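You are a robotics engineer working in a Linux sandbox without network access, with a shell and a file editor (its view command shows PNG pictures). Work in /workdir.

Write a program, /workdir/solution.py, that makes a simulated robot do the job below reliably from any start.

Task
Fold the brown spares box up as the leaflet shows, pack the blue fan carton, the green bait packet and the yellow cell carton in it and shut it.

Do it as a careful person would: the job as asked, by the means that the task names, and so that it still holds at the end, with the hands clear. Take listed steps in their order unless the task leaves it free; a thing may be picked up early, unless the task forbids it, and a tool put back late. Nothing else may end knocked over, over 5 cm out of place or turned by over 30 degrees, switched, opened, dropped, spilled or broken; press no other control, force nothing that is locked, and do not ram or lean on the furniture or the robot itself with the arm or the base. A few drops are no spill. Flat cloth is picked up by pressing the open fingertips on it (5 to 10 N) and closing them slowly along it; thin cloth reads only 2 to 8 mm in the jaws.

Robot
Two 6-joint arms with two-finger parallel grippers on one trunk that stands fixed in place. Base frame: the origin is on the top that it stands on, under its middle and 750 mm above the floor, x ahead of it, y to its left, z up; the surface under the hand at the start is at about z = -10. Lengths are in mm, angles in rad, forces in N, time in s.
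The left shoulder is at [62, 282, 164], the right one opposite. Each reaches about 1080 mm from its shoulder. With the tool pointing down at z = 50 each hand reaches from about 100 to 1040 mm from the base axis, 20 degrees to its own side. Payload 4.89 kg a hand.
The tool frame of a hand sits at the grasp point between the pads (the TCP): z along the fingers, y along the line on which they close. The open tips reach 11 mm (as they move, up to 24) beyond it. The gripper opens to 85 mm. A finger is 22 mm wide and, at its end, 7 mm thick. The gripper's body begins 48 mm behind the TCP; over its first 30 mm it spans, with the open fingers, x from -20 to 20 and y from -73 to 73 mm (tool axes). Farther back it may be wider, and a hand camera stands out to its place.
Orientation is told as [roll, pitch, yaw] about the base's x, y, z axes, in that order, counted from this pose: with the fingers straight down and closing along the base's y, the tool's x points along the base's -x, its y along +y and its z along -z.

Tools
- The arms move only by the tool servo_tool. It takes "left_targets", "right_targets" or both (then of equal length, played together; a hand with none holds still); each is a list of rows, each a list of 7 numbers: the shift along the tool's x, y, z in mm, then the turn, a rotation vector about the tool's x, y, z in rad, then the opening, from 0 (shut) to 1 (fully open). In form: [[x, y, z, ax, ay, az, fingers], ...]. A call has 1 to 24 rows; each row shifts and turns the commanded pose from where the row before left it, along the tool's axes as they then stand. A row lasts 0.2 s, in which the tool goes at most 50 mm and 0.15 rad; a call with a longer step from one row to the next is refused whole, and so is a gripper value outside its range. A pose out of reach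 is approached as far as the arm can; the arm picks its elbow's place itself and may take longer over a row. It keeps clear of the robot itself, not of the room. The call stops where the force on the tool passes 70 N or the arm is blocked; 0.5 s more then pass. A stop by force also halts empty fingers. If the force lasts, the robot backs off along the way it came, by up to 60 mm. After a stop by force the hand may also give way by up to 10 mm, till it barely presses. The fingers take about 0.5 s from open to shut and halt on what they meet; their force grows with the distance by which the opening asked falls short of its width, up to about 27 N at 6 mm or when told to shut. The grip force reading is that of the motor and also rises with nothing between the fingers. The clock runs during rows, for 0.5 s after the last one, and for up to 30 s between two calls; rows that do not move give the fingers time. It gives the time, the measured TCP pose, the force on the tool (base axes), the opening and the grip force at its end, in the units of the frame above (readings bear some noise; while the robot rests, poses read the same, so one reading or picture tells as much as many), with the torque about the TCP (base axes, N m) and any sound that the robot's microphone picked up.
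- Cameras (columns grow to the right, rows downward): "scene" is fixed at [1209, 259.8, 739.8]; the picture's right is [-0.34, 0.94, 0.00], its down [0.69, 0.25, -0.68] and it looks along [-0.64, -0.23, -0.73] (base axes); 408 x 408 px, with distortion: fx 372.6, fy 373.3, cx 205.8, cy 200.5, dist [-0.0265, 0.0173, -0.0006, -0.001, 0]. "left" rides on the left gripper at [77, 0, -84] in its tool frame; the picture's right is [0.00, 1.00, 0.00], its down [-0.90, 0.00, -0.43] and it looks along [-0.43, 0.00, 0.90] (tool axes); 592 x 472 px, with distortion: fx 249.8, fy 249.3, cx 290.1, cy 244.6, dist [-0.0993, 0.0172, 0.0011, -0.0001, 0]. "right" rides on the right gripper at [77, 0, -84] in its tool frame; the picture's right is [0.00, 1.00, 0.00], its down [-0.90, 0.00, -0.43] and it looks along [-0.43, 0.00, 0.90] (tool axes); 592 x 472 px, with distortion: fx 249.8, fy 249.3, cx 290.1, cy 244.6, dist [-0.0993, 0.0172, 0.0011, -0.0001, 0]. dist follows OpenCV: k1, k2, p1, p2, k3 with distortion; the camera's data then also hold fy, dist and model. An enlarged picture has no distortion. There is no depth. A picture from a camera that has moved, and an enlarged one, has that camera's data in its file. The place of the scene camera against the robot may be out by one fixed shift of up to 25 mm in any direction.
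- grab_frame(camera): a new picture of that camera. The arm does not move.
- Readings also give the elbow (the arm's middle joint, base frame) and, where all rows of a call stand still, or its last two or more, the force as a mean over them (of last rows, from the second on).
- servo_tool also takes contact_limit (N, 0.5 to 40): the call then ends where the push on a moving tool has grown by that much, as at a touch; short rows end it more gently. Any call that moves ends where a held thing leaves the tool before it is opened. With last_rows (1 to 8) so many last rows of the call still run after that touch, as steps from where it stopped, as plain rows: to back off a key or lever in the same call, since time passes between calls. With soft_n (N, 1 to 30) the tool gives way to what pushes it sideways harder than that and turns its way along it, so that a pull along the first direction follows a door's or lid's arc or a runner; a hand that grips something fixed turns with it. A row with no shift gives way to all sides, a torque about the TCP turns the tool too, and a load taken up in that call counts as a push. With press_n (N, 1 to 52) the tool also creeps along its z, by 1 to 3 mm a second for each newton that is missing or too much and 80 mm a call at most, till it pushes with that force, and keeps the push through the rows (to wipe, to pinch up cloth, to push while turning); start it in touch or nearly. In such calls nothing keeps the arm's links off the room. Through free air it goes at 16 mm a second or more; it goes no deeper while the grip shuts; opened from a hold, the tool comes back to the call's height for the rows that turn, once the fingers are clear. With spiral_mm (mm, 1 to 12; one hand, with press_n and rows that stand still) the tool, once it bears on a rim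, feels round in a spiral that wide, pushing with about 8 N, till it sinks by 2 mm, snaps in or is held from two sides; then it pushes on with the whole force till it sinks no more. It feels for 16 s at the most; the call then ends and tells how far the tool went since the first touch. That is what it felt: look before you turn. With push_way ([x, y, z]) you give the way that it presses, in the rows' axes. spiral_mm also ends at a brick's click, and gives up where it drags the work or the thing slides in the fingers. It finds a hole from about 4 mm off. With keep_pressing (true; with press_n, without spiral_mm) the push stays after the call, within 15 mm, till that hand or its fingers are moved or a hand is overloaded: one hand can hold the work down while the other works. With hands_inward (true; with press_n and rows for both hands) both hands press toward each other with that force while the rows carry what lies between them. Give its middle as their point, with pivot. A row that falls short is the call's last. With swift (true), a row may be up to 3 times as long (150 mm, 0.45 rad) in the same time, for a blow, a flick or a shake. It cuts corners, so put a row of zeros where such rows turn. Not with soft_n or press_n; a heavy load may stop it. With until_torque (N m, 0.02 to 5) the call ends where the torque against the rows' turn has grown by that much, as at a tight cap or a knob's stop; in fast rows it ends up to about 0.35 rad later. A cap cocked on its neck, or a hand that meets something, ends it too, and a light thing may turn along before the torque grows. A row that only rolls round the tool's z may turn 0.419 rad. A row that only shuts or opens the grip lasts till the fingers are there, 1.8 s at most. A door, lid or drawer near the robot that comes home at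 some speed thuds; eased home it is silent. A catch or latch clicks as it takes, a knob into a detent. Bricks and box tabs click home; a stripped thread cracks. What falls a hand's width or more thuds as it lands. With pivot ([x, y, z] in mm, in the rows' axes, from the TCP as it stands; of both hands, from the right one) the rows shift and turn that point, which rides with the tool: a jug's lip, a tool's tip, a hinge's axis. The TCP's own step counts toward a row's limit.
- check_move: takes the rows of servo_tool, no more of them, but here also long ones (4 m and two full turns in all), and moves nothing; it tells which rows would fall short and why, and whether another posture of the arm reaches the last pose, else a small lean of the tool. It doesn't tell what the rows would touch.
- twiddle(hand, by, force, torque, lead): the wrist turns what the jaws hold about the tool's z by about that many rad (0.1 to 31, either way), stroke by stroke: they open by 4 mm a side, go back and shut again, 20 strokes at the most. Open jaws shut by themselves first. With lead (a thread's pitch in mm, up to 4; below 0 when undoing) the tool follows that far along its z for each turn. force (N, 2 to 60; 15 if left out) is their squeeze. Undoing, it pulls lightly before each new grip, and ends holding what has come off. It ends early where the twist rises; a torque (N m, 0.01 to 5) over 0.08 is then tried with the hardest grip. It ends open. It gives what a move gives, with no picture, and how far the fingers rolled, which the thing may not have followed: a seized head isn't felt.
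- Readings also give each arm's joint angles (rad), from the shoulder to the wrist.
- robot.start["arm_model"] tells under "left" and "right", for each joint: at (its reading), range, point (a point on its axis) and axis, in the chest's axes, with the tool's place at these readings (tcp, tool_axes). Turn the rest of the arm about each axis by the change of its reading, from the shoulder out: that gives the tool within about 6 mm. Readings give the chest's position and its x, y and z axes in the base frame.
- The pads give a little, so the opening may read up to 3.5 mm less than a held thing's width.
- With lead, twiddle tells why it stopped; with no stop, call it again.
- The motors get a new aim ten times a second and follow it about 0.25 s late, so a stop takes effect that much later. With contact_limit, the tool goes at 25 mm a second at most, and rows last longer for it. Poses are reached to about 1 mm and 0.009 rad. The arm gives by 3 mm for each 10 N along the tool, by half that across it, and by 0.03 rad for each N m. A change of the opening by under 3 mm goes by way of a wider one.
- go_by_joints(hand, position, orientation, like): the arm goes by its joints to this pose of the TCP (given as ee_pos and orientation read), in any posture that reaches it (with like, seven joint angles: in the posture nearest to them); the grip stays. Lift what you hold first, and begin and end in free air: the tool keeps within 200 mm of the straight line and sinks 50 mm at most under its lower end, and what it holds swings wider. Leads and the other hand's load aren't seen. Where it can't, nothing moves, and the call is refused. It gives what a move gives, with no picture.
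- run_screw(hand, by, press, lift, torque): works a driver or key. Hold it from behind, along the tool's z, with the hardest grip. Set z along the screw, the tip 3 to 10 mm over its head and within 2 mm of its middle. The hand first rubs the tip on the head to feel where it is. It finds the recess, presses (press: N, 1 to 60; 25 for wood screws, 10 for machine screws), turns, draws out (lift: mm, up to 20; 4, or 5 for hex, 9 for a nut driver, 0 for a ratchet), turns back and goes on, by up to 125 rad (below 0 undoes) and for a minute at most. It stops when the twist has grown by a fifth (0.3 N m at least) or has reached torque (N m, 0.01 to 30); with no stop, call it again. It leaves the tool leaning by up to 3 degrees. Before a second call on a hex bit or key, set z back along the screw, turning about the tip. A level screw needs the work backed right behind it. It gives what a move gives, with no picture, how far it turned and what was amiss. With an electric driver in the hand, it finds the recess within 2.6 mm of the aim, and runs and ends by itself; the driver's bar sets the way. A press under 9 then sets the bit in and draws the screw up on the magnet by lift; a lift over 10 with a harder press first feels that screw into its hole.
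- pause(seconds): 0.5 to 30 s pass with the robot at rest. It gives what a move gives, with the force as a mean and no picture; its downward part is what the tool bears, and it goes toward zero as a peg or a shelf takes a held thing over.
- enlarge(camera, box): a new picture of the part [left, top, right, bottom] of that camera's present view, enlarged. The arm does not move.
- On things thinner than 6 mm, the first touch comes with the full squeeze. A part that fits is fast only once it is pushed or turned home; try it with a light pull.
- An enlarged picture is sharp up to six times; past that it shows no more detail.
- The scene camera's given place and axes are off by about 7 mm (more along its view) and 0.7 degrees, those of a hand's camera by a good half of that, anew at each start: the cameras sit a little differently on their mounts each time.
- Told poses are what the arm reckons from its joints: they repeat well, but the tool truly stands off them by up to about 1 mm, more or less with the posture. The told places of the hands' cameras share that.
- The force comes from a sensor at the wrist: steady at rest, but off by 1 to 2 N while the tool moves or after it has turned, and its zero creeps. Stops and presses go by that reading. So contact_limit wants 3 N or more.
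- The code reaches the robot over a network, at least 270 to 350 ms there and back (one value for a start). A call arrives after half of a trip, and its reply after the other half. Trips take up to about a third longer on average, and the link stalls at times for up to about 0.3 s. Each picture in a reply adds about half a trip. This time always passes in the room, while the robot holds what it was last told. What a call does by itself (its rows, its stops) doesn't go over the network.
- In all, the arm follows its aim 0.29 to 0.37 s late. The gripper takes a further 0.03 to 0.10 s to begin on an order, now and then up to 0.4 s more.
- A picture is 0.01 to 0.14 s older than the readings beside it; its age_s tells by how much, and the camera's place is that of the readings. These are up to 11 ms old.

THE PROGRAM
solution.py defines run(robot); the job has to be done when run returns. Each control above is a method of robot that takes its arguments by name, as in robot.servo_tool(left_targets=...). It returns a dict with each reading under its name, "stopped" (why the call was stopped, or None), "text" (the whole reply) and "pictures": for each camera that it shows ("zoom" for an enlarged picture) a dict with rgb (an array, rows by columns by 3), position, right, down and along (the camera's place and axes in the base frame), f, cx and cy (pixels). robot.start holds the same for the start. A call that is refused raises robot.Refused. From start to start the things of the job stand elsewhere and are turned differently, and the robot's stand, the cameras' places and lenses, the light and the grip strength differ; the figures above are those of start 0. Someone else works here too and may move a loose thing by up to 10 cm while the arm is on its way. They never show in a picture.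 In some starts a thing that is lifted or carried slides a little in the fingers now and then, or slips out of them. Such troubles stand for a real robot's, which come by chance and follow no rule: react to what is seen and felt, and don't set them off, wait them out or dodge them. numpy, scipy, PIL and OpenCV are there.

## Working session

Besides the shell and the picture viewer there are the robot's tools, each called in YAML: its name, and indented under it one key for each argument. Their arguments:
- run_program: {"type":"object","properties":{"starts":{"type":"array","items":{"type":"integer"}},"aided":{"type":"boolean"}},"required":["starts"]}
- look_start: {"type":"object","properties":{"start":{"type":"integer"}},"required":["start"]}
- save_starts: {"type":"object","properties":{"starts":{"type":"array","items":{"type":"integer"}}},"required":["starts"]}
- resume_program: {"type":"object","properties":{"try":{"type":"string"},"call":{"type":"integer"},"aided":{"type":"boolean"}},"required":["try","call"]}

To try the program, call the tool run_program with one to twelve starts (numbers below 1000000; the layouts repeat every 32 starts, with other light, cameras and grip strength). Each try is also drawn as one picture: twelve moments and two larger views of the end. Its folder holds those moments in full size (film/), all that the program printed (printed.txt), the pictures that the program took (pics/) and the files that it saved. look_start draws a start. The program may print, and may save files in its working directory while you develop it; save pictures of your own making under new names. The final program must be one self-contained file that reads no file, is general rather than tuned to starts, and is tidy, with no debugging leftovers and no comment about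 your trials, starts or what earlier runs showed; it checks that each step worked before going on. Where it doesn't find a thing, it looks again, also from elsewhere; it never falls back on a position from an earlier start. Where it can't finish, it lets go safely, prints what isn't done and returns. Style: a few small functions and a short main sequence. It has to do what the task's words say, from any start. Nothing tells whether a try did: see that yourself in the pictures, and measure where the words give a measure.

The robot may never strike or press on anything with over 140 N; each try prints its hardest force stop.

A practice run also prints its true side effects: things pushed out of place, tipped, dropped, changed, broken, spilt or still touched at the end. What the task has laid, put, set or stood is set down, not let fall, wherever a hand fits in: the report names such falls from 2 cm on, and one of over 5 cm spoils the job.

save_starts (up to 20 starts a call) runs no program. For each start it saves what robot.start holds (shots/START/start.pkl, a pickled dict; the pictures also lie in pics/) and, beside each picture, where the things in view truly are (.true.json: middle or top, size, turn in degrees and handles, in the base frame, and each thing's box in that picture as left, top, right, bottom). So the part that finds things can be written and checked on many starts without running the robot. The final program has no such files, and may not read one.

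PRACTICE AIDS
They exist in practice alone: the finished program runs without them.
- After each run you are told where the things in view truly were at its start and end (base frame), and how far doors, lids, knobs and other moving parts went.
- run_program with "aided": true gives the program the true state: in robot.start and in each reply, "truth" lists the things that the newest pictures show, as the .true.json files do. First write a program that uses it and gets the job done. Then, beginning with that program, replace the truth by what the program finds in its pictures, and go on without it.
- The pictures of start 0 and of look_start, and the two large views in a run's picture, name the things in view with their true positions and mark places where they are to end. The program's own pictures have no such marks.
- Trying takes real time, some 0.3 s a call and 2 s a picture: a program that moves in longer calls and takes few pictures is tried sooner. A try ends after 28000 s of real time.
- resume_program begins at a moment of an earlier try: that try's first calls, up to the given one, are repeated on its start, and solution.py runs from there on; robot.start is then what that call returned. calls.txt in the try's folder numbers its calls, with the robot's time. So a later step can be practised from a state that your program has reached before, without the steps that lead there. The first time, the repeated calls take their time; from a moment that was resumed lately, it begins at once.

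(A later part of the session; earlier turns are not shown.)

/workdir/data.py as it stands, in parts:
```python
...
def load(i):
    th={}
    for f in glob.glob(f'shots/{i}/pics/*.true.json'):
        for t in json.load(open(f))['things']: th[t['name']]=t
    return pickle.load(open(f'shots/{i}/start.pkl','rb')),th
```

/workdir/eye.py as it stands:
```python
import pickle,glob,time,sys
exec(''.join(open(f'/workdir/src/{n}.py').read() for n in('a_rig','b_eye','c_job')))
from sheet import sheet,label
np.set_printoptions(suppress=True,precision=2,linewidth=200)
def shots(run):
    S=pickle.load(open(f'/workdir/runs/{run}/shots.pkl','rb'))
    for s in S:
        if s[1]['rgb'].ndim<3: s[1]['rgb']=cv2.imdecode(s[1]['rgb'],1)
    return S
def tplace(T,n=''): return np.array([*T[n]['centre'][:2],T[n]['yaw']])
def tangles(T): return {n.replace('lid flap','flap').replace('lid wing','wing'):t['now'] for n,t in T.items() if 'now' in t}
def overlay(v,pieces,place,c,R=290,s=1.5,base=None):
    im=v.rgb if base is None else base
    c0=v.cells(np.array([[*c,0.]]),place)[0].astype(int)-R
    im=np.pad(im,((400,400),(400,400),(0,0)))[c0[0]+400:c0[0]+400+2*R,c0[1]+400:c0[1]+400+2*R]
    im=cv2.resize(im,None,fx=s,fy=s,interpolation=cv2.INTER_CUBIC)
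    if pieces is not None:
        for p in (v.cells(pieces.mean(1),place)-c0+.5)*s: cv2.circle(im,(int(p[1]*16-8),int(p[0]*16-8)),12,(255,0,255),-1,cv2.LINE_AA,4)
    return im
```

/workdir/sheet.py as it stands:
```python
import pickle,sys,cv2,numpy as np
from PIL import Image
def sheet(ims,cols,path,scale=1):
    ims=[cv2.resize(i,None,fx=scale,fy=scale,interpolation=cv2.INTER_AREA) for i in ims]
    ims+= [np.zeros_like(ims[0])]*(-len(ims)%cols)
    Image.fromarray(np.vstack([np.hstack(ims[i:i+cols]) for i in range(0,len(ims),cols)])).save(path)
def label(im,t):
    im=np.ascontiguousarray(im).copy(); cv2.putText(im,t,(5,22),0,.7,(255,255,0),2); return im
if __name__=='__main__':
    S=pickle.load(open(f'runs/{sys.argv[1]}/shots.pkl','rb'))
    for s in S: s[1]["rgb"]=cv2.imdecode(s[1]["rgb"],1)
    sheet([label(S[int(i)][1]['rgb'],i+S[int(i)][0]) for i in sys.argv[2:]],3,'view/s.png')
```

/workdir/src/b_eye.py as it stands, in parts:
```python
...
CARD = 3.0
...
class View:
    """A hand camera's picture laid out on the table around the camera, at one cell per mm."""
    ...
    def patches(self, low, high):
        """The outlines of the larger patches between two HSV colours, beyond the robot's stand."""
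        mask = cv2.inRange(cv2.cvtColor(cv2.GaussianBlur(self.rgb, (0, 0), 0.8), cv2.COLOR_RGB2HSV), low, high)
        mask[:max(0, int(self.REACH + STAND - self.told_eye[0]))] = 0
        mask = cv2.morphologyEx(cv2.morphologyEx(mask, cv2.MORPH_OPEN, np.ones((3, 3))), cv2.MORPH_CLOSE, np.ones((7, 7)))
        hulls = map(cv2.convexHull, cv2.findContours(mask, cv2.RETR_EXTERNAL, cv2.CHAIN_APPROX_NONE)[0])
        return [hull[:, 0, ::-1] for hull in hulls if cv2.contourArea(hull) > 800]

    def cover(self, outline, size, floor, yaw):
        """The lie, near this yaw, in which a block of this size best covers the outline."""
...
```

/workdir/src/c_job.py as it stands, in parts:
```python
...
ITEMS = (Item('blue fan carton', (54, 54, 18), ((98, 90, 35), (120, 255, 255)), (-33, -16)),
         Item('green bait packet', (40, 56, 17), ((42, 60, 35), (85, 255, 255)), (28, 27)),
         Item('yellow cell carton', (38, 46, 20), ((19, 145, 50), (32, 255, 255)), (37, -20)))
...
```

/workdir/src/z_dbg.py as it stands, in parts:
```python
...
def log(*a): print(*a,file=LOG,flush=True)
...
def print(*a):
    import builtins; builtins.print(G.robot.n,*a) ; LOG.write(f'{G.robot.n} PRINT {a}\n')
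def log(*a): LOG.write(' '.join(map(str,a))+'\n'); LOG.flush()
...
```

```bash
cd /workdir && for s in 16 40 85 45 64; do echo == $s; grep -n -E "CASE|DROPPED|MENDED|PRINT|STEP pack|STEP shut" runs/063_start$s/log.txt; done; sed -n '/STEP pack/,$p' runs/063_start64/log.txt | cut -c1-170 | head -90
```

```text
== 16
213:247 STEP pack_items 764 1330
280:301 CASE 0 -112 0
298:316 DROPPED
325:336 MENDED
326:336 CASE 1 -33 -16
342:349 DROPPED
389:384 MENDED
390:384 CASE 2 -81 10
418:411 PRINT ('Could not pack: the hand does not get over the yellow cell carton.',)
429:418 CASE 1 -70 30
447:433 DROPPED
629:627 PRINT ('Could not pack: they do not all lie in the box.',)
634:631 PRINT ('Not done: pack; shut the lid',)
== 40
219:256 STEP pack_items 810 1423
288:310 CASE 1 -5 -10
306:325 DROPPED
369:374 MENDED
370:374 CASE 0 -20 -94
388:389 DROPPED
474:462 PRINT ('Could not pack: they do not all lie in the box.',)
564:538 PRINT ('Could not pack: they do not all lie in the box.',)
569:542 PRINT ('Not done: pack; shut the lid',)
== 85
221:257 STEP pack_items 789 1335
289:311 CASE 2 -104 20
307:326 DROPPED
441:428 MENDED
442:428 CASE 2 -55 0
460:443 DROPPED
506:479 PRINT ('Could not pack: the box is not found again.',)
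546:513 PRINT ('Could not pack: a move fell short: out of reach.',)
553:519 PRINT ('Not done: pack; shut the lid',)
== 45
211:244 STEP pack_items 758 1280
279:298 CASE 1 -10 30
297:313 DROPPED
323:334 MENDED
324:334 CASE 0 -30 -70
344:351 DROPPED
351:355 MENDED
352:355 CASE 2 -75 -58
370:370 DROPPED
463:443 MENDED
464:443 CASE 1 -60 60
482:458 DROPPED
530:496 MENDED
531:496 STEP shut_lid 1370 1957
552:524 PRINT ('Could not shut the lid: the box is not found again.',)
577:554 PRINT ('Could not shut the lid: the lid does not stay shut.',)
582:558 PRINT ('Not done: shut the lid',)
== 64
212:245 STEP pack_items 764 1315
280:296 CASE 2 0 -5
308:323 PRINT ('Could not pack: the hand does not get over the yellow cell carton.',)
319:330 CASE 0 -76 20
337:345 DROPPED
423:412 PRINT ('Could not pack: they do not all lie in the box.',)
428:416 PRINT ('Not done: pack; shut the lid',)
245 STEP pack_items 764 1315
246 hover r(380.3 -399.4 340.1) g85 F1
247 hover l(736.5 145.1 179.4) g85 F4
248 LOOK 34 [730.9 129.6 -20.3] err [ 1.9  0.6 -0.3] q 0.25 0.25
248 SPOT blu [422.8 -59.7   8.9] (54, 54, 18) 0.7 box [-223.2 -284.4] err [-7.2 -3.7]
248 SPOT gre [402.1  25.  193.6] (40, 56, 17) 0.7 box [-272.1 -212.2] err [-6.9 -2. ]
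248 SPOT yel [381.8 110.1  16.7] (38, 46, 20) 0.9 box [-320.6 -139.4] err [-7.2  1.1]
249 hover l(422.5 -59.4 69.4) g85 F1
250 SPOT blu [431.1 -56.4  10.8] (54, 54, 18) 0.7 box [-216.6 -278.4] err [ 1.1 -0.4]
251 hover l(430.9 -56.3 69.3) g85 F1
252 SPOT blu [431.3 -55.9 100.6] (54, 54, 18) 0.8 box [-216.6 -277.9] err [1.3 0.1]
253 pick l(-0.6 0.3 52.1) g64 F0
  ! 254 ['stopped in row 16 (left hand): the force on the tool changed by as much as was asked; the commanded pose now l']
254 lower l(-216.3 -278.9 12.7) g64 F1
254 SPOT blu [430.9 -55.9  10.6] (54, 54, 18) 0.8 box [-217.  -278.1] err [0.9 0.1]
255 pick l(-0.2 0.8 17.5) g64 F0
256 pick l(-217.5 -277.4 19.1) g53 F1 blu=(430,-55,14,11,0)
257 pick l(-217.5 -277.3 61.5) g53 F1 blu=(430,-55,57,11,0)
258 carry l(-33.3 -15.6 61.8) g53 F7 blu=(694,127,57,-111,0)
259 lower l(-33.0 -15.4 6.7) g53 F3 blu=(694,126,2,-111,0)
260 set_down l(-33.1 -15.6 8.6) g58 F0
261 set_down l(-33.2 -15.6 61.3) g58 F1
263 hover l(735.7 143.7 180.4) g83 F11
264 LOOK 37 [729.7 129.5 -20.4] err [ 1.7  0.5 -0.4] q 0.26 0.26
264 SPOT blu [694.9 126.4 158.3] (54, 54, 18) 0.8 box [-31.5 -15.1] err [ 0.9 -0.6]
264 SPOT gre [402.1  24.9  13.7] (40, 56, 17) 0.7 box [-270.6 -212.2] err [-6.9 -2.1]
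264 SPOT yel [382.1 109.7  17. ] (38, 46, 20) 1.0 box [-318.9 -139.6] err [-6.9  0.7]
265 hover l(402.0 25.0 70.0) g83 F7
266 SPOT gre [410.9  26.4 193.7] (40, 56, 17) 0.7 box [-262.9 -207.7] err [ 1.9 -0.6]
267 hover l(411.1 26.6 70.0) g83 F7
268 SPOT gre [410.8  26.3 193.7] (40, 56, 17) 0.7 box [-263.  -207.8] err [ 1.8 -0.7]
269 pick l(-0.2 -0.2 52.8) g66 F7
  ! 270 ['stopped in row 16 (left hand): the force on the tool changed by as much as was asked; the commanded pose now l']
270 lower l(-262.6 -208.0 12.9) g66 F1
270 SPOT gre [410.3  26.2 193.7] (40, 56, 17) 0.8 box [-263.4 -208.1] err [ 1.3 -0.8]
271 pick l(0.7 -0.7 17.8) g66 F1
272 pick l(-264.3 -207.8 18.9) g55 F1 gre=(409,27,14,14,0)
273 pick l(-264.7 -207.7 61.2) g55 F1 gre=(409,27,56,14,0)
274 carry l(27.5 28.0 61.4) g55 F7 gre=(764,146,56,-110,0)
275 lower l(26.8 28.1 6.5) g55 F3 gre=(764,146,1,-110,0)
276 set_down l(26.8 28.1 7.5) g60 F1
277 set_down l(26.9 28.3 61.3) g60 F1
279 hover l(733.9 145.1 180.6) g84 F10
280 LOOK 40 [730.3 129.6 -20.4] err [ 2.3  0.6 -0.4] q 0.24 0.24
280 SPOT blu [695.  126.8 158.5] (54, 54, 18) 0.7 box [-32.1 -14.8] err [ 1.  -0.2]
280 SPOT gre [764.6 145.7  71.1] (40, 56, 17) 0.7 box [26.5 27.1] err [ 0.6 -0.3]
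280 SPOT yel [381.9 110.   16.8] (38, 46, 20) 1.1 box [-319.8 -139.5] err [-7.1  1. ]
281 hover l(381.8 111.2 68.7) g84 F7
282 SPOT yel [390.2 108.9  16.8] (38, 46, 20) 0.8 box [-311.6 -137.7] err [ 1.2 -0.1]
283 hover l(390.3 108.9 68.7) g84 F7
284 SPOT yel [390.3 109.   16.4] (38, 46, 20) 0.9 box [-311.6 -137.6] err [ 1.3 -0. ]
285 pick l(0.0 0.7 52.7) g57 F7
  ! 286 ['stopped in row 17 (left hand): the force on the tool changed by as much as was asked; the commanded pose now l']
286 lower l(-311.3 -137.5 12.5) g56 F2
286 SPOT yel [390.  108.9  16.4] (38, 46, 20) 0.9 box [-311.8 -137.8] err [ 1.  -0.1]
287 pick l(-0.4 0.4 17.2) g56 F0
288 pick l(-312.1 -137.9 18.6) g46 F1 yel=(389,109,15,17,0)
289 pick l(-312.5 -137.6 61.2) g46 F1 yel=(389,109,57,17,0)
290 carry l(35.7 -18.7 59.5) g46 F7 yel=(757,99,56,-110,0)
  ! 291 ['stopped in row 20 (left hand): the force on the tool changed by as much as was asked; the commanded pose now l']
291 lower l(36.5 -18.4 6.8) g46 F1 yel=(757,99,3,-110,0)
292 set_down l(36.5 -18.3 7.1) g51 F3 blu=(692,127,2,-111,0)
293 set_down l(36.0 -18.7 59.1) g51 F0
295 hover l(734.7 144.0 178.6) g85 F11
296 LOOK 43 [729.6 129.3 -19.9] err [-0.4  1.3  0.1] q 0.25 0.25
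296 SPOT blu [693.6 127.3 157.7] (54, 54, 18) 0.7 box [-33.2 -14.1] err [1.6 0.3]
296 SPOT gre [766.1 144.8  70.8] (40, 56, 17) 0.5 box [29. 27.] err [ 1.1 -0.2]
296 SPOT yel [759.1  98.6  71.5] (38, 46, 20) 0.6 box [ 38.2 -18.8] err [ 1.1 -0.4]
296 CASE 2 0 -5
297 hover l(734.7 142.9 179.5) g85 F10
298 LOOK 44 [729.9 129.3 -20. ] err [-0.1  1.3  0. ] q 0.25 0.25
298 SPOT yel [759.1  98.4  71.4] (38, 46, 20) 0.4 box [ 38. -19.] err [ 1.1 -0.6]
300 hover l(759.0 98.0 69.6) g85 F1
301 SPOT yel [761.3  99.9  70.6] (38, 46, 20) 2.0 box [ 39.5 -16.9] err [3.3 0.9]
302 hover l(761.4 99.6 69.9) g85 F5
303 SPOT yel [756.  100.3  71.7] (38, 46, 20) 1.3 box [ 34.4 -18.3] err [-2.   1.3]
304 hover l(755.9 100.1 70.5) g85 F0
305 SPOT yel [760.8 100.3  71.1] (38, 46, 20) 2.0 box [ 38.9 -16.7] err [2.8 1.3]
306 hover l(760.0 100.9 70.0) g85 F5
307 SPOT yel [755.9 100.1  71.6] (38, 46, 20) 1.3 box [ 34.4 -18.5] err [-2.1  1.1]
308 hover l(756.2 99.7 69.6) g85 F0
309 SPOT yel [760.8 100.1  71. ] (38, 46, 20) 1.9 box [ 39.  -16.8] err [2.8 1.1]
310 hover l(760.3 100.1 70.0) g85 F5
311 SPOT yel [755.8 100.1  71.6] (38, 46, 20) 1.3 box [ 34.3 -18.6] err [-2.2  1.1]
312 hover l(755.5 100.5 70.1) g85 F0
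313 SPOT yel [760.7 100.   71.2] (38, 46, 20) 2.1 box [ 39.  -16.9] err [2.7 1. ]
314 hover l(761.2 100.4 70.1) g85 F5
315 SPOT yel [755.8 100.1  71.5] (38, 46, 20) 1.3 box [ 34.3 -18.6] err [-2.2  1.1]
316 hover l(755.7 99.8 69.8) g85 F0
317 SPOT yel [760.7 101.3  68.5] (38, 46, 20) 1.6 box [ 38.5 -15.7] err [2.7 2.3]
```

```bash
cd /workdir && sed -n '324,600p' runs/063_start45/log.txt | grep -v "SPOT" | cut -c1-190 | tail -130
```

```text
408 hover l(736.7 144.2 177.7) g85 F7
409 LOOK 66 [728.6 130.9 -20.2] err [-1.4 -0.1 -0.2] q 0.29 0.3
411 hover l(632.5 48.9 69.6) g85 F1
413 hover l(634.4 54.9 69.8) g85 F1
415 pick l(0.0 0.4 51.6) g56 F1
416 lower l(-61.5 -103.7 0.2) g56 F2
417 pick l(0.1 -0.1 4.6) g56 F1
418 pick l(-60.8 -110.8 6.1) g46 F1 yel=(634,50,13,108,90)
419 pick l(-61.3 -111.0 61.3) g46 F1 yel=(633,50,68,115,90)
421 carry l(36.9 -129.6 60.7) g46 F8 yel=(721,4,65,-111,125)
  ! 422 ['stopped in row 20 (left hand): the force on the tool changed by as much as was asked; the commanded pose now l']
422 lower l(37.0 -129.5 7.0) g46 F1 yel=(721,4,11,-111,125)
423 set_down l(36.3 -129.7 6.8) g51 F2 yel=(727,21,0,-111,180)
424 set_down l(36.6 -130.0 58.4) g51 F2
425 hover l(732.6 145.5 178.1) g85 F2
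426 LOOK 69 [732.1 129.5 -20.9] err [ 2.1 -1.5 -0.9] q 0.29 0.3
428 hover l(726.7 20.7 68.6) g85 F9
430 hover l(729.6 23.7 69.5) g85 F8
432 pick l(0.3 -0.1 51.9) g56 F9
433 lower l(35.5 -98.7 0.5) g56 F2
434 pick l(0.2 -0.2 5.0) g56 F1
435 pick l(35.6 -105.2 6.4) g46 F2 yel=(728,20,3,-112,180)
436 pick l(35.1 -105.0 60.6) g46 F1 yel=(728,20,58,-112,180)
437 carry l(36.5 -19.8 61.0) g46 F1 yel=(760,100,58,-110,180)
438 lower l(37.2 -19.4 6.3) g46 F3 yel=(760,100,3,-110,180)
439 set_down l(36.6 -19.1 7.4) g51 F1 box=(733,129,-20,0) gre=(767,147,2,-110,0)
440 set_down l(37.0 -19.2 61.2) g51 F1
442 hover l(736.3 144.5 180.7) g85 F8
443 LOOK 72 [736.  128.3 -20.8] err [ 3.  -0.7 -0.8] q 0.3 0.3
443 MENDED
443 CASE 1 -60 60
444 hover l(739.9 142.9 179.8) g85 F8
445 LOOK 73 [731.7 129.5 -20.4] err [-1.3  0.5 -0.4] q 0.29 0.3
447 hover l(767.1 145.7 69.9) g85 F1
449 hover l(768.4 147.9 70.3) g85 F0
451 pick l(0.0 -0.1 52.4) g66 F1
  ! 452 ['stopped in row 18 (left hand): the force on the tool changed by as much as was asked; the commanded pose now l']
452 lower l(27.9 30.6 4.8) g66 F1
453 pick l(0.1 0.5 10.2) g66 F1
454 pick l(26.9 25.9 11.4) g56 F1 gre=(767,147,5,-110,0)
455 pick l(27.1 25.5 61.4) g56 F2 gre=(767,147,55,-110,0)
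456 pack_items l(-60.5 59.1 62.5) g56 F2 gre=(696,209,56,-108,0)
457 pack_items l(-60.4 58.9 60.6) g71 F1 bw=42 gre=(699,216,28,162,90)
458 pack_items l(-60.7 58.8 80.2) g71 F1
458 DROPPED
459 hover r(379.8 -400.2 340.2) g85 F1
461 hover l(736.5 143.8 179.7) g85 F8
462 LOOK 76 [736.1 128.4 -20.8] err [ 3.1 -0.6 -0.8] q 0.29 0.29
464 hover l(698.3 221.8 69.8) g85 F1
466 hover l(697.3 208.6 69.6) g85 F1
468 pick l(-0.2 0.5 52.0) g66 F1
  ! 469 ['stopped in row 18 (left hand): the force on the tool changed by as much as was asked; the commanded pose now l']
469 lower l(-64.5 62.3 6.1) g66 F1 bw=13 gre=(700,218,17,-113,83)
470 pick l(-0.5 0.3 11.1) g66 F2
471 pick l(-65.0 58.1 12.8) g56 F2 bw=15 box=(729,131,-19,0) blu=(692,129,2,160,0) gre=(700,218,20,-117,83) yel=(758,102,3,-110,180)
472 pick l(-65.7 57.8 61.9) g56 F1 gre=(700,218,69,-117,83)
474 carry l(28.2 -129.1 60.9) g56 F8 gre=(717,-3,73,69,49)
  ! 475 ['stopped in row 20 (left hand): the force on the tool changed by as much as was asked; the commanded pose now l']
475 lower l(28.5 -129.1 7.2) g56 F2 gre=(717,-3,19,69,49)
476 set_down l(28.5 -129.7 6.7) g60 F3 gre=(719,5,-1,72,0)
477 set_down l(28.1 -130.3 58.4) g60 F1
478 hover l(738.9 142.3 177.6) g85 F2
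479 LOOK 79 [728.8 131.7 -19.3] err [-0.2  0.7 -0.3] q 0.29 0.29
481 hover l(720.0 3.8 69.6) g85 F8
483 hover l(720.7 8.3 69.5) g85 F9
485 pick l(0.1 0.7 51.9) g66 F8
  ! 486 ['stopped in row 18 (left hand): the force on the tool changed by as much as was asked; the commanded pose now l']
486 lower l(32.7 -118.3 0.5) g66 F1
487 pick l(0.4 -0.1 5.4) g66 F1
488 pick l(33.6 -124.0 6.6) g55 F1 gre=(720,5,2,72,0)
489 pick l(33.4 -124.3 61.7) g55 F1 gre=(720,5,57,72,0)
490 carry l(29.0 28.2 61.4) g55 F1 gre=(766,150,57,70,0)
491 lower l(29.2 27.4 6.3) g55 F2 gre=(766,149,1,70,0)
492 set_down l(29.1 27.4 7.8) g60 F1
493 set_down l(28.8 27.4 61.1) g60 F1
495 hover l(736.1 145.5 180.1) g85 F9
496 LOOK 82 [729.3 131.6 -19.2] err [ 0.3  0.6 -0.2] q 0.29 0.29
496 MENDED
496 STEP shut_lid 1370 1957
497 bend_lid_over l(1.3 276.1 55.1) g85 F5
498 hover r(479.9 -99.7 340.3) g85 F1
499 bend_lid_over r(-0.7 -63.9 54.2) g0 F2
500 bend_lid_over r(-0.3 -64.4 45.9) g0 F18
502 bend_lid_over l(1.0 33.7 54.3) g85 F4 lbe=91 wt=87 iw=92 bw=43 l=-36 rbe=93 box=(690,11,-18,0) blu=(657,22,2,164,0) gre=(725,15,2,69,0) yel=(717,-28,3,-112,180)
504 bend_lid_over r(-0.4 -66.1 51.1) g0 F2
505 tuck_flap_in r(-0.4 -93.9 80.6) g0 F2
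506 tuck_flap_in r(-0.8 -61.5 43.8) g0 F2 box=(690,9,-18,0)
507 tuck_flap_in l(1.1 31.0 45.5) g85 F4 bw=41 box=(687,3,-18,0) blu=(654,14,2,163,0) gre=(721,7,2,68,0) yel=(713,-36,3,-112,180)
508 tuck_flap_in l(0.8 28.9 40.7) g85 F4 box=(686,-2,-18,0) blu=(652,10,2,163,0) gre=(720,2,2,68,0) yel=(712,-40,3,-112,180)
509 tuck_flap_in l(0.5 26.9 37.5) g85 F3 box=(684,-6,-18,0) blu=(651,6,2,163,0) gre=(718,-1,2,68,0) yel=(710,-44,3,-112,180)
510 tuck_flap_in l(1.0 26.4 36.7) g85 F4 gre=(718,-3,2,68,0)
512 tuck_flap_in r(-1.2 -55.1 43.0) g0 F2 l=-34
514 tuck_flap_in l(1.3 33.2 39.7) g85 F4 bw=38
515 tuck_flap_in l(0.9 92.6 180.8) g85 F4
516 tuck_flap_in r(-0.9 -54.8 57.6) g0 F2
519 hover r(686.6 14.8 181.2) g85 F4
521 hover r(639.6 30.7 220.5) g85 F5
523 hover r(668.2 20.6 160.2) g85 F4
524 LOOK 85 [729.3 131.6 -19.2] err [ 46.3 138.6  -1.2] q 0.12 0.15 0.15 0.15 0.11 0.14
524 PRINT ('Could not shut the lid: the box is not found again.',)
525 withdraw l(1.0 92.4 180.5) g85 F4
526 hover l(560.3 400.3 249.7) g85 F4
527 withdraw r(-21.3 -125.2 169.8) g85 F5
528 hover r(479.5 -99.3 340.6) g85 F1
529 bend_lid_over l(0.1 275.5 54.8) g85 F5
530 hover r(480.1 -100.0 340.5) g85 F2
531 bend_lid_over r(0.9 -64.7 53.0) g0 F2
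532 bend_lid_over r(0.7 -66.7 36.1) g0 F2
534 bend_lid_over l(-0.5 33.8 54.6) g85 F4 blu=(650,4,2,163,0) yel=(709,-46,3,-112,180)
536 bend_lid_over r(0.7 -66.8 50.4) g0 F2
537 tuck_flap_in r(0.1 -95.2 80.1) g0 F1
538 tuck_flap_in r(1.1 -61.3 43.0) g0 F2
539 tuck_flap_in l(0.1 30.9 45.0) g85 F4
540 tuck_flap_in l(0.1 28.6 40.3) g85 F4
541 tuck_flap_in l(0.0 26.9 37.4) g85 F4 box=(683,-8,-18,0)
542 tuck_flap_in l(0.1 25.8 36.3) g85 F3 box=(683,-10,-19,0) blu=(649,2,2,163,0) gre=(717,-6,2,68,0) yel=(708,-48,3,-112,180)
544 tuck_flap_in r(0.7 -54.6 42.7) g0 F2
546 tuck_flap_in l(0.1 32.8 39.4) g85 F4
547 tuck_flap_in l(-0.4 92.2 180.4) g85 F4
548 tuck_flap_in r(0.7 -54.8 56.4) g0 F1
551 hover r(687.2 14.7 180.3) g85 F4
552 LOOK 86 [747.4 133.4 -18.1] err [ 64.4 143.4   0.9] q 0.11 0.17
553 hover r(545.5 68.7 179.9) g85 F5
554 PRINT ('Could not shut the lid: the lid does not stay shut.',)
555 withdraw l(-15.3 84.9 180.2) g85 F4
556 hover l(560.8 400.5 250.4) g85 F4
557 withdraw r(-171.5 -124.2 179.8) g85 F5
558 hover r(480.7 -100.2 339.9) g85 F2
558 PRINT ('Not done: shut the lid',)
END 2245 {'ls': 90, 'lfe': 89, 'lbe': 91, 'fw': 89, 'wt': 87, 'iw': 92, 'bw': 38, 'llw': 98, 'l': -34, 'rs': 90, 'rfe': 89, 'box': (683, -10, -19, 0), 'blu': (649, 2, 2, 163, 0), 'gre': (717
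```

View /workdir/runs/063_start45/film.png

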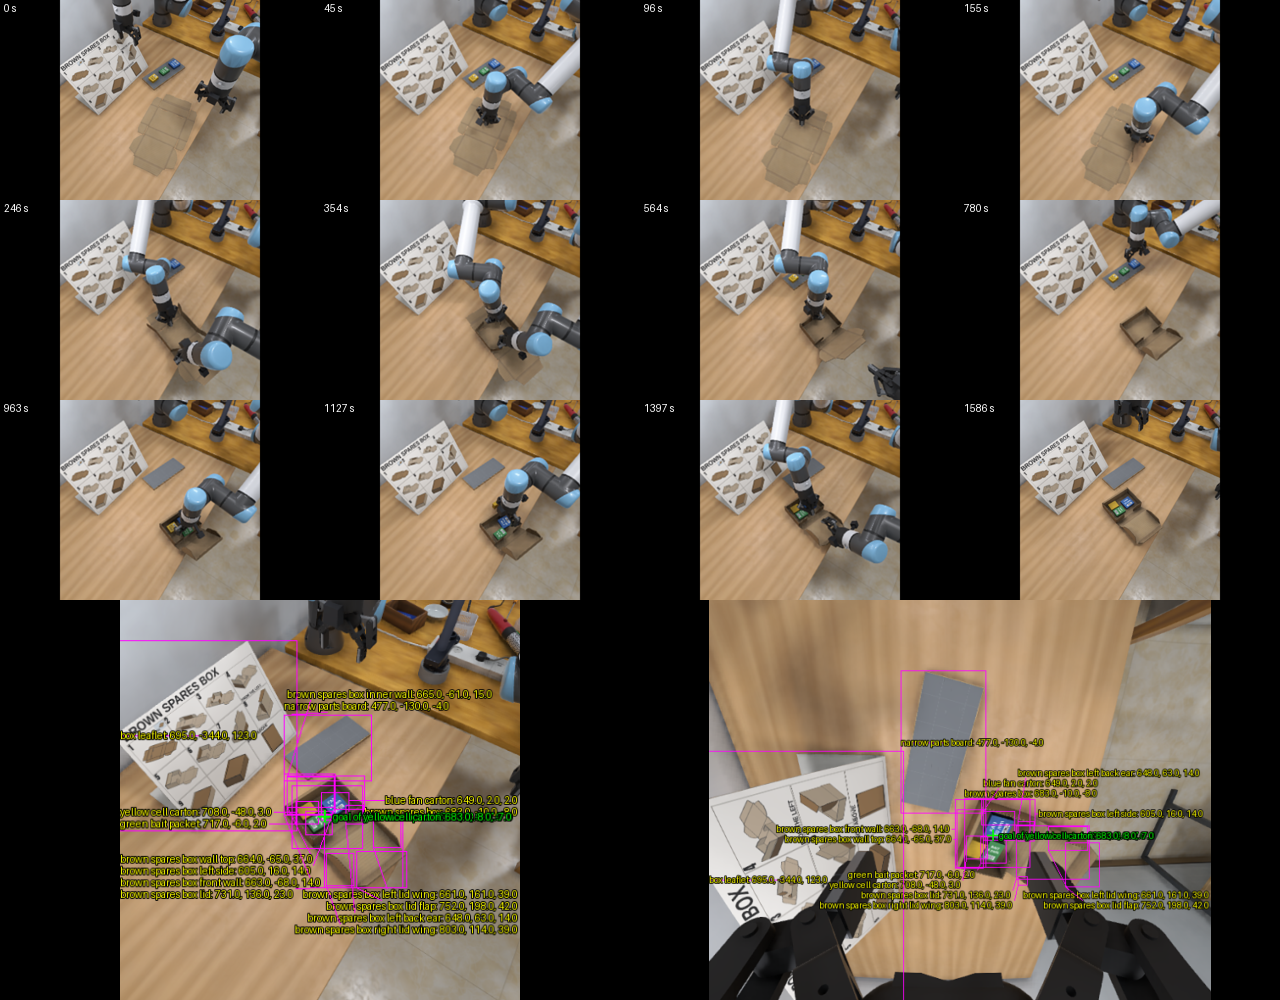

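```bash
cd /workdir && sed -n '385,425p' runs/063_start40/log.txt | cut -c1-170; echo; sed -n '455,508p' runs/063_start85/log.txt | cut -c1-190
```

```text
387 pack_items l(-21.6 -93.9 62.0) g54 F1 blu=(679,48,53,-111,0)
388 pack_items l(-21.3 -93.8 60.5) g70 F1 blu=(679,48,-1,-106,0)
389 pack_items l(-21.6 -93.6 80.8) g70 F0
389 DROPPED
390 hover r(379.8 -400.5 340.1) g85 F0
392 hover l(736.8 145.6 179.4) g85 F7
393 LOOK 61 [730.6 130.8 -19.9] err [0.6 0.8 0.1] q 0.26 0.25
393 SPOT blu [678.5  48.   73. ] (54, 54, 18) 1.8 box [-20.9 -95.6] err [-0.5 -0. ]
393 SPOT gre [764.3 145.5  71.1] (40, 56, 17) 0.5 box [26.7 25.3] err [-0.7  0.5]
393 SPOT yel [757.8 101.   71.9] (38, 46, 20) 1.2 box [ 35.6 -18.8] err [-0.2  1. ]
395 hover l(678.1 47.8 69.8) g85 F1
396 SPOT blu None
398 hover l(736.0 145.1 179.2) g85 F7
399 LOOK 63 [729.8 130.9 -20. ] err [-0.2  0.9  0. ] q 0.25 0.25
399 SPOT blu [678.6  47.8 163.4] (54, 54, 18) 1.7 box [-19.6 -95.6] err [-0.4 -0.2]
399 SPOT gre [764.3 145.4  71.1] (40, 56, 17) 0.6 box [27.5 25.4] err [-0.7  0.4]
399 SPOT yel [757.9 101.1  72.1] (38, 46, 20) 1.1 box [ 36.6 -18.4] err [-0.1  1.1]
401 hover l(678.2 47.5 69.6) g85 F1
402 SPOT blu None
404 hover l(734.9 145.3 179.0) g85 F8
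405 LOOK 65 [730.3 130.9 -20. ] err [0.3 0.9 0. ] q 0.25 0.25
405 SPOT blu [678.3  48.2 163.3] (54, 54, 18) 1.7 box [-20.5 -95.5] err [-0.7  0.2]
405 SPOT gre [764.1 145.7  70.9] (40, 56, 17) 0.6 box [26.7 25.5] err [-0.9  0.7]
405 SPOT yel [757.5 101.2  71.7] (38, 46, 20) 1.2 box [ 35.7 -18.6] err [-0.5  1.2]
407 hover l(678.7 47.5 69.7) g85 F0
408 SPOT blu None
410 hover l(735.2 145.3 178.7) g85 F7
411 LOOK 67 [728.3 131.4 -19.8] err [-1.7  1.4  0.2] q 0.24 0.24
411 SPOT blu [678.4  48.   73.3] (54, 54, 18) 1.8 box [-18.8 -95.4] err [-0.6  0. ]
411 SPOT gre [764.4 145.6  70.5] (40, 56, 17) 0.7 box [29.2 25.5] err [-0.6  0.6]
411 SPOT yel [757.7 100.8  71.6] (38, 46, 20) 1.1 box [ 37.9 -18.9] err [-0.3  0.8]
413 hover l(678.1 47.7 70.1) g85 F1
414 SPOT blu None
416 hover l(733.2 145.7 179.9) g85 F8
417 LOOK 69 [729.1 131.3 -19.8] err [-0.9  1.3  0.2] q 0.24 0.24
417 SPOT blu [678.6  48.   73.4] (54, 54, 18) 1.7 box [-19.4 -95.4] err [-0.4  0. ]
417 SPOT gre [764.3 145.5  71.2] (40, 56, 17) 0.6 box [28.2 25.3] err [-0.7  0.5]
417 SPOT yel [757.4 101.   71.8] (38, 46, 20) 1.2 box [ 36.9 -18.9] err [-0.6  1. ]
419 hover l(678.4 47.7 69.6) g85 F0
420 SPOT blu None
422 hover l(734.4 145.3 179.7) g85 F8

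439 pick l(36.1 -19.8 14.4) g46 F1 yel=(764,96,6,-110,0)
440 pick l(36.4 -19.6 61.0) g46 F1 yel=(764,96,53,-110,0)
441 pack_items l(-54.9 0.8 61.3) g46 F1 yel=(686,147,53,-112,0)
442 pack_items l(-54.2 0.7 60.1) g70 F0 yel=(686,147,21,-102,0)
443 pack_items l(-54.5 0.4 80.7) g70 F1
443 DROPPED
444 hover r(379.9 -400.0 340.2) g85 F1
446 hover l(742.2 141.3 179.1) g84 F7
447 LOOK 79 [736.5 127.1 -20.4] err [ 0.5  0.1 -0.4] q 0.23 0.23
447 SPOT blu None
447 SPOT gre [772.7 141.6  68.5] (40, 56, 17) 0.7 box [28.9 26.3] err [-0.3 -0.4]
447 SPOT yel [681.9 150.3  81. ] (38, 46, 20) 1.0 box [-59.2   2.8] err [-4.1  3.3]
448 hover l(682.2 149.9 70.0) g84 F4
449 SPOT yel [696.  145.2 -13.9] (38, 46, 20) 1.6 box [-44.3   2.9] err [10.  -1.8]
450 hover l(695.5 145.7 69.6) g84 F3
451 SPOT yel [693.7 145.1 -13.2] (38, 46, 20) 1.7 box [-46.4   2. ] err [ 7.7 -1.9]
452 hover l(693.3 145.1 70.6) g84 F4
453 SPOT yel [693.7 145.1 -13.6] (38, 46, 20) 1.7 box [-46.3   2. ] err [ 7.7 -1.9]
454 pick l(-0.2 -0.2 52.8) g56 F4
  ! 455 ['stopped in row 13 (left hand): the force on the tool changed by as much as was asked; the commanded pose now l']
455 lower l(-46.5 2.2 21.1) g56 F2
455 SPOT yel [688.6 146.2 166.3] (38, 46, 20) 2.1 box [-51.5   1.2] err [ 2.6 -0.8]
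456 pick l(-0.3 0.1 25.5) g56 F0
457 pick l(-51.0 0.9 25.5) g38 F1 yel=(686,147,23,-103,0)
458 pick l(-51.2 1.0 60.3) g38 F1 yel=(686,147,58,-103,0)
  ! 459 ['heard: thud']
459 hover l(741.3 140.5 179.8) g85 F3 yel=(615,145,0,-103,0)
460 LOOK 83 [735.8 127.5 -20.3] err [-0.2  0.5 -0.3] q 0.24 0.24
460 SPOT blu [698.1 124.7  68.1] (54, 54, 18) 0.8 box [-34.3 -15.7] err [ 0.1 -0.3]
460 SPOT gre [773.2 141.7  68.1] (40, 56, 17) 0.6 box [30.1 26.3] err [ 0.2 -0.3]
460 SPOT yel [615.1 145.4  77.9] (38, 46, 20) 1.7 box [-119.3  -25. ] err [0.1 0.4]
461 hover l(615.2 145.5 69.3) g85 F1
462 SPOT yel [610.1 145.7  76.7] (38, 46, 20) 1.6 box [-124.1  -26.5] err [-4.9  0.7]
463 hover l(610.3 145.3 70.5) g85 F0
464 SPOT yel [609.7 145.7  76.8] (38, 46, 20) 1.5 box [-124.5  -26.6] err [-5.3  0.7]
465 pick l(0.5 0.1 51.7) g48 F0
  ! 466 ['stopped in row 16 (left hand): the force on the tool changed by as much as was asked; the commanded pose now l']
466 lower l(-124.1 -26.0 11.6) g48 F1
466 SPOT yel [610.  145.7  76.8] (38, 46, 20) 1.5 box [-124.3  -26.5] err [-5.   0.7]
467 pick l(-0.5 0.5 16.7) g48 F1
468 pick l(-124.7 -27.2 17.6) g38 F1
469 pick l(-124.7 -26.9 61.1) g38 F1 yel=(615,144,44,-103,0)
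470 carry l(36.4 -131.5 60.6) g38 F3 bw=42 box=(808,106,14,0) blu=(774,84,2,102,0) gre=(830,139,2,103,0) yel=(726,-3,44,-20,1)
  ! 471 ['stopped in row 17 (left hand): the force on the tool changed by as much as was asked; the commanded pose now l']
471 lower l(36.3 -131.2 17.3) g38 F1 yel=(726,-3,0,-20,1)
472 set_down l(36.2 -131.2 16.7) g43 F1
473 set_down l(37.0 -131.2 58.8) g43 F1
474 hover l(741.5 141.4 179.3) g85 F2
476 hover l(693.6 158.3 220.0) g85 F2
478 hover l(722.2 148.9 159.9) g85 F2
479 LOOK 88 [735.8 127.5 -20.3] err [-72.2  21.5 -34.3] q 0.02 0.06 0.01 0.1 -0.0 0.07
479 PRINT ('Could not pack: the box is not found again.',)
480 withdraw l(-20.4 15.2 169.9) g85 F2
481 hover l(560.0 399.9 250.2) g85 F3
```

```bash
cd /workdir && cat t14.py; cat > t15.py <<'E'
import sys,pickle,numpy as np,cv2
exec(''.join(open(f'src/{n}.py').read() for n in('a_rig','b_eye','c_job')))
out=[]
for spec in sys.argv[1:]:
    run,k,it=spec.split(':'); S=pickle.load(open(f'runs/{run}/shots.pkl','rb'))
    tag,p,T,t=S[int(k)]; p=dict(p,rgb=cv2.imdecode(p['rgb'],1)); v=View(p,p['mount']); item=ITEMS[int(it)]
    im=v.rgb.copy()
    for o in v.patches(*item.colours):
        cv2.polylines(im,[np.ascontiguousarray(o[:,::-1])],True,(255,0,0))
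        for fl in (0,12): print(spec,fl,min((v.cover(o,item.size,fl,y) for y in range(0,180,30)),key=lambda l:l.miss))
    out.append(np.hstack([p['rgb'],cv2.resize(im[280:620,280:620],(472,472))]))
cv2.imwrite('/tmp/a.png',np.vstack(out)[...,::-1])
E
python t15.py 063_start40:62:0 063_start64:45:2
```

```text
"""offline: spot() against truth"""
from eye import *
def one(run):
    out=[]; L=open(f'runs/{run}/log.txt').read(); ns={int(n) for n in re.findall(r'(\d+) SPOT',L)}; n=0
    for tag,p,T,t in shots(run):
        if p['n'] not in ns: continue
        v=View(p,p['mount'])
        for it in ITEMS:
            if f"\n{p['n']} SPOT {it.name[:3]}" not in L: continue
            r=v.spot(it,CARD if tag=='view_box' else BOARD); tr=T[it.name]; n+=1
            if not r: continue
            e=np.hypot(*(r.place[:2]-tr['centre'][:2])); ye=abs(wrap(r.place[2]-tr['yaw'],90 if it.size[0]==54 else 180))
            if r.size!=it.size or tr['tilt']>10 or e>25 or (tag=='pick' and ye>8): out.append(f"{p['n']}{tag[:4]}:{it.name[0]}{r.size[2]} m{r.miss:.1f} e{e:.0f} t{tr['tilt']}")
    return f'{run[-2:]} ({n}) '+'; '.join(out[:7])
from multiprocessing import Pool
print(*Pool(2).map(one,[d[5:] for a in sys.argv[1:] for d in sorted(glob.glob(f'runs/{a}*'))]),sep='\n')
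063_start40:62:0 0 Lie(place=array([676.90656343,  43.70502943,  73.53714974]), size=(54, 54, 18), miss=np.float64(2.909604214384357))
063_start40:62:0 12 Lie(place=array([679.00234341,  49.9588858 ,  73.55669726]), size=(54, 54, 18), miss=np.float64(3.578429657623158))
063_start64:45:2 0 Lie(place=array([758.58230804,  93.4416695 ,  70.48522671]), size=(38, 46, 20), miss=np.float64(1.5882152747015046))
063_start64:45:2 12 Lie(place=array([761.25261366,  99.85945817,  70.61402839]), size=(38, 46, 20), miss=np.float64(2.0164701647119445))
```

View /tmp/a.png

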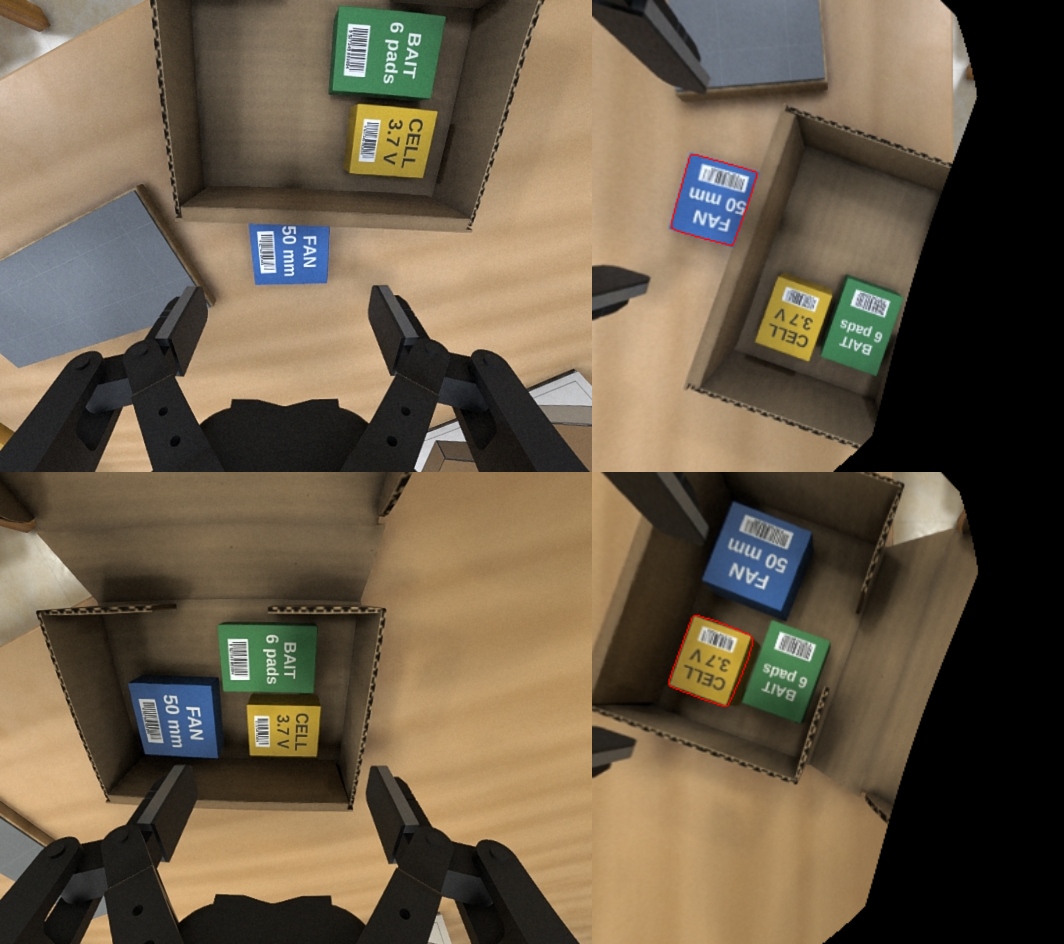

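```bash
cd /workdir; cat eye.py | head -30; cat > t16.py <<'E'
from eye import *
def one(run):
    out=[]; L=open(f'runs/{run}/log.txt').read(); ns={int(n) for n in re.findall(r'(\d+) SPOT',L)}; true=[]
    for tag,p,T,t in shots(run):
        if p['n'] not in ns: continue
        v=View(p,p['mount'])
        for it in ITEMS:
            if it.name not in T: continue
            a,b,c=it.size
            for o in v.patches(*it.colours):
                if np.hypot(*(o.mean(0)-450+v.told_eye[:2]-T[it.name]['centre'][:2]))<25: continue
                r=min((v.cover(o,s,CARD,y) for s in ((a,b,c),(c,b,a),(c,a,b)) for y in range(0,180,30)),key=lambda l:l.miss)
                e=np.hypot(*(r.place[:2]-T[it.name]['centre'][:2]))
                if e>30 and r.miss<6: out.append(f"{p['n']}{tag[:4]}:{it.name[0]}{r.size[2]} m{r.miss:.1f} at{r.place[:2].round()}")
    return f'{run[-2:]} '+'; '.join(out[:9])
from multiprocessing import Pool
print(*Pool(2).map(one,[d[5:] for a in sys.argv[1:] for d in sorted(glob.glob(f'runs/{a}*'))]),sep='\n')
E
time python t16.py 061
```

```text
import pickle,glob,time,sys
exec(''.join(open(f'/workdir/src/{n}.py').read() for n in('a_rig','b_eye','c_job')))
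from sheet import sheet,label
np.set_printoptions(suppress=True,precision=2,linewidth=200)
def shots(run):
    S=pickle.load(open(f'/workdir/runs/{run}/shots.pkl','rb'))
    for s in S:
        if s[1]['rgb'].ndim<3: s[1]['rgb']=cv2.imdecode(s[1]['rgb'],1)
    return S
def tplace(T,n=''): return np.array([*T[n]['centre'][:2],T[n]['yaw']])
def tangles(T): return {n.replace('lid flap','flap').replace('lid wing','wing'):t['now'] for n,t in T.items() if 'now' in t}
def overlay(v,pieces,place,c,R=290,s=1.5,base=None):
    im=v.rgb if base is None else base
    c0=v.cells(np.array([[*c,0.]]),place)[0].astype(int)-R
    im=np.pad(im,((400,400),(400,400),(0,0)))[c0[0]+400:c0[0]+400+2*R,c0[1]+400:c0[1]+400+2*R]
    im=cv2.resize(im,None,fx=s,fy=s,interpolation=cv2.INTER_CUBIC)
    if pieces is not None:
        for p in (v.cells(pieces.mean(1),place)-c0+.5)*s: cv2.circle(im,(int(p[1]*16-8),int(p[0]*16-8)),12,(255,0,255),-1,cv2.LINE_AA,4)
    return im
32 
33 
34 
36 
37 
38 
40 
41 
42 
46 
47 
48 
real	0m15.738s
user	0m28.892s
sys	0m1.136s
```

```bash
cd /workdir && grep -l -i "left the tool" runs/*/log.txt | head -50 | wc -l; grep -i -E "thud" runs/0[45]*/log.txt runs/06[01]*/log.txt | cut -c1-160 | head -20; ls runs/061_start40
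```

```text
50
runs/051_start31/log.txt:  ! 138 ['heard: thud, thud']
at_fold_first_side.pkl
at_fold_front.pkl
at_fold_lid_edges.pkl
at_fold_second_side.pkl
at_lay_out.pkl
at_pack_items.pkl
at_raise_back_wall.pkl
at_shut_lid.pkl
at_stand_up.pkl
at_tip_back.pkl
at_turn_blank.pkl
calls.txt
film
film.png
log.txt
pics
printed.txt
shots.pkl
solution.py
```

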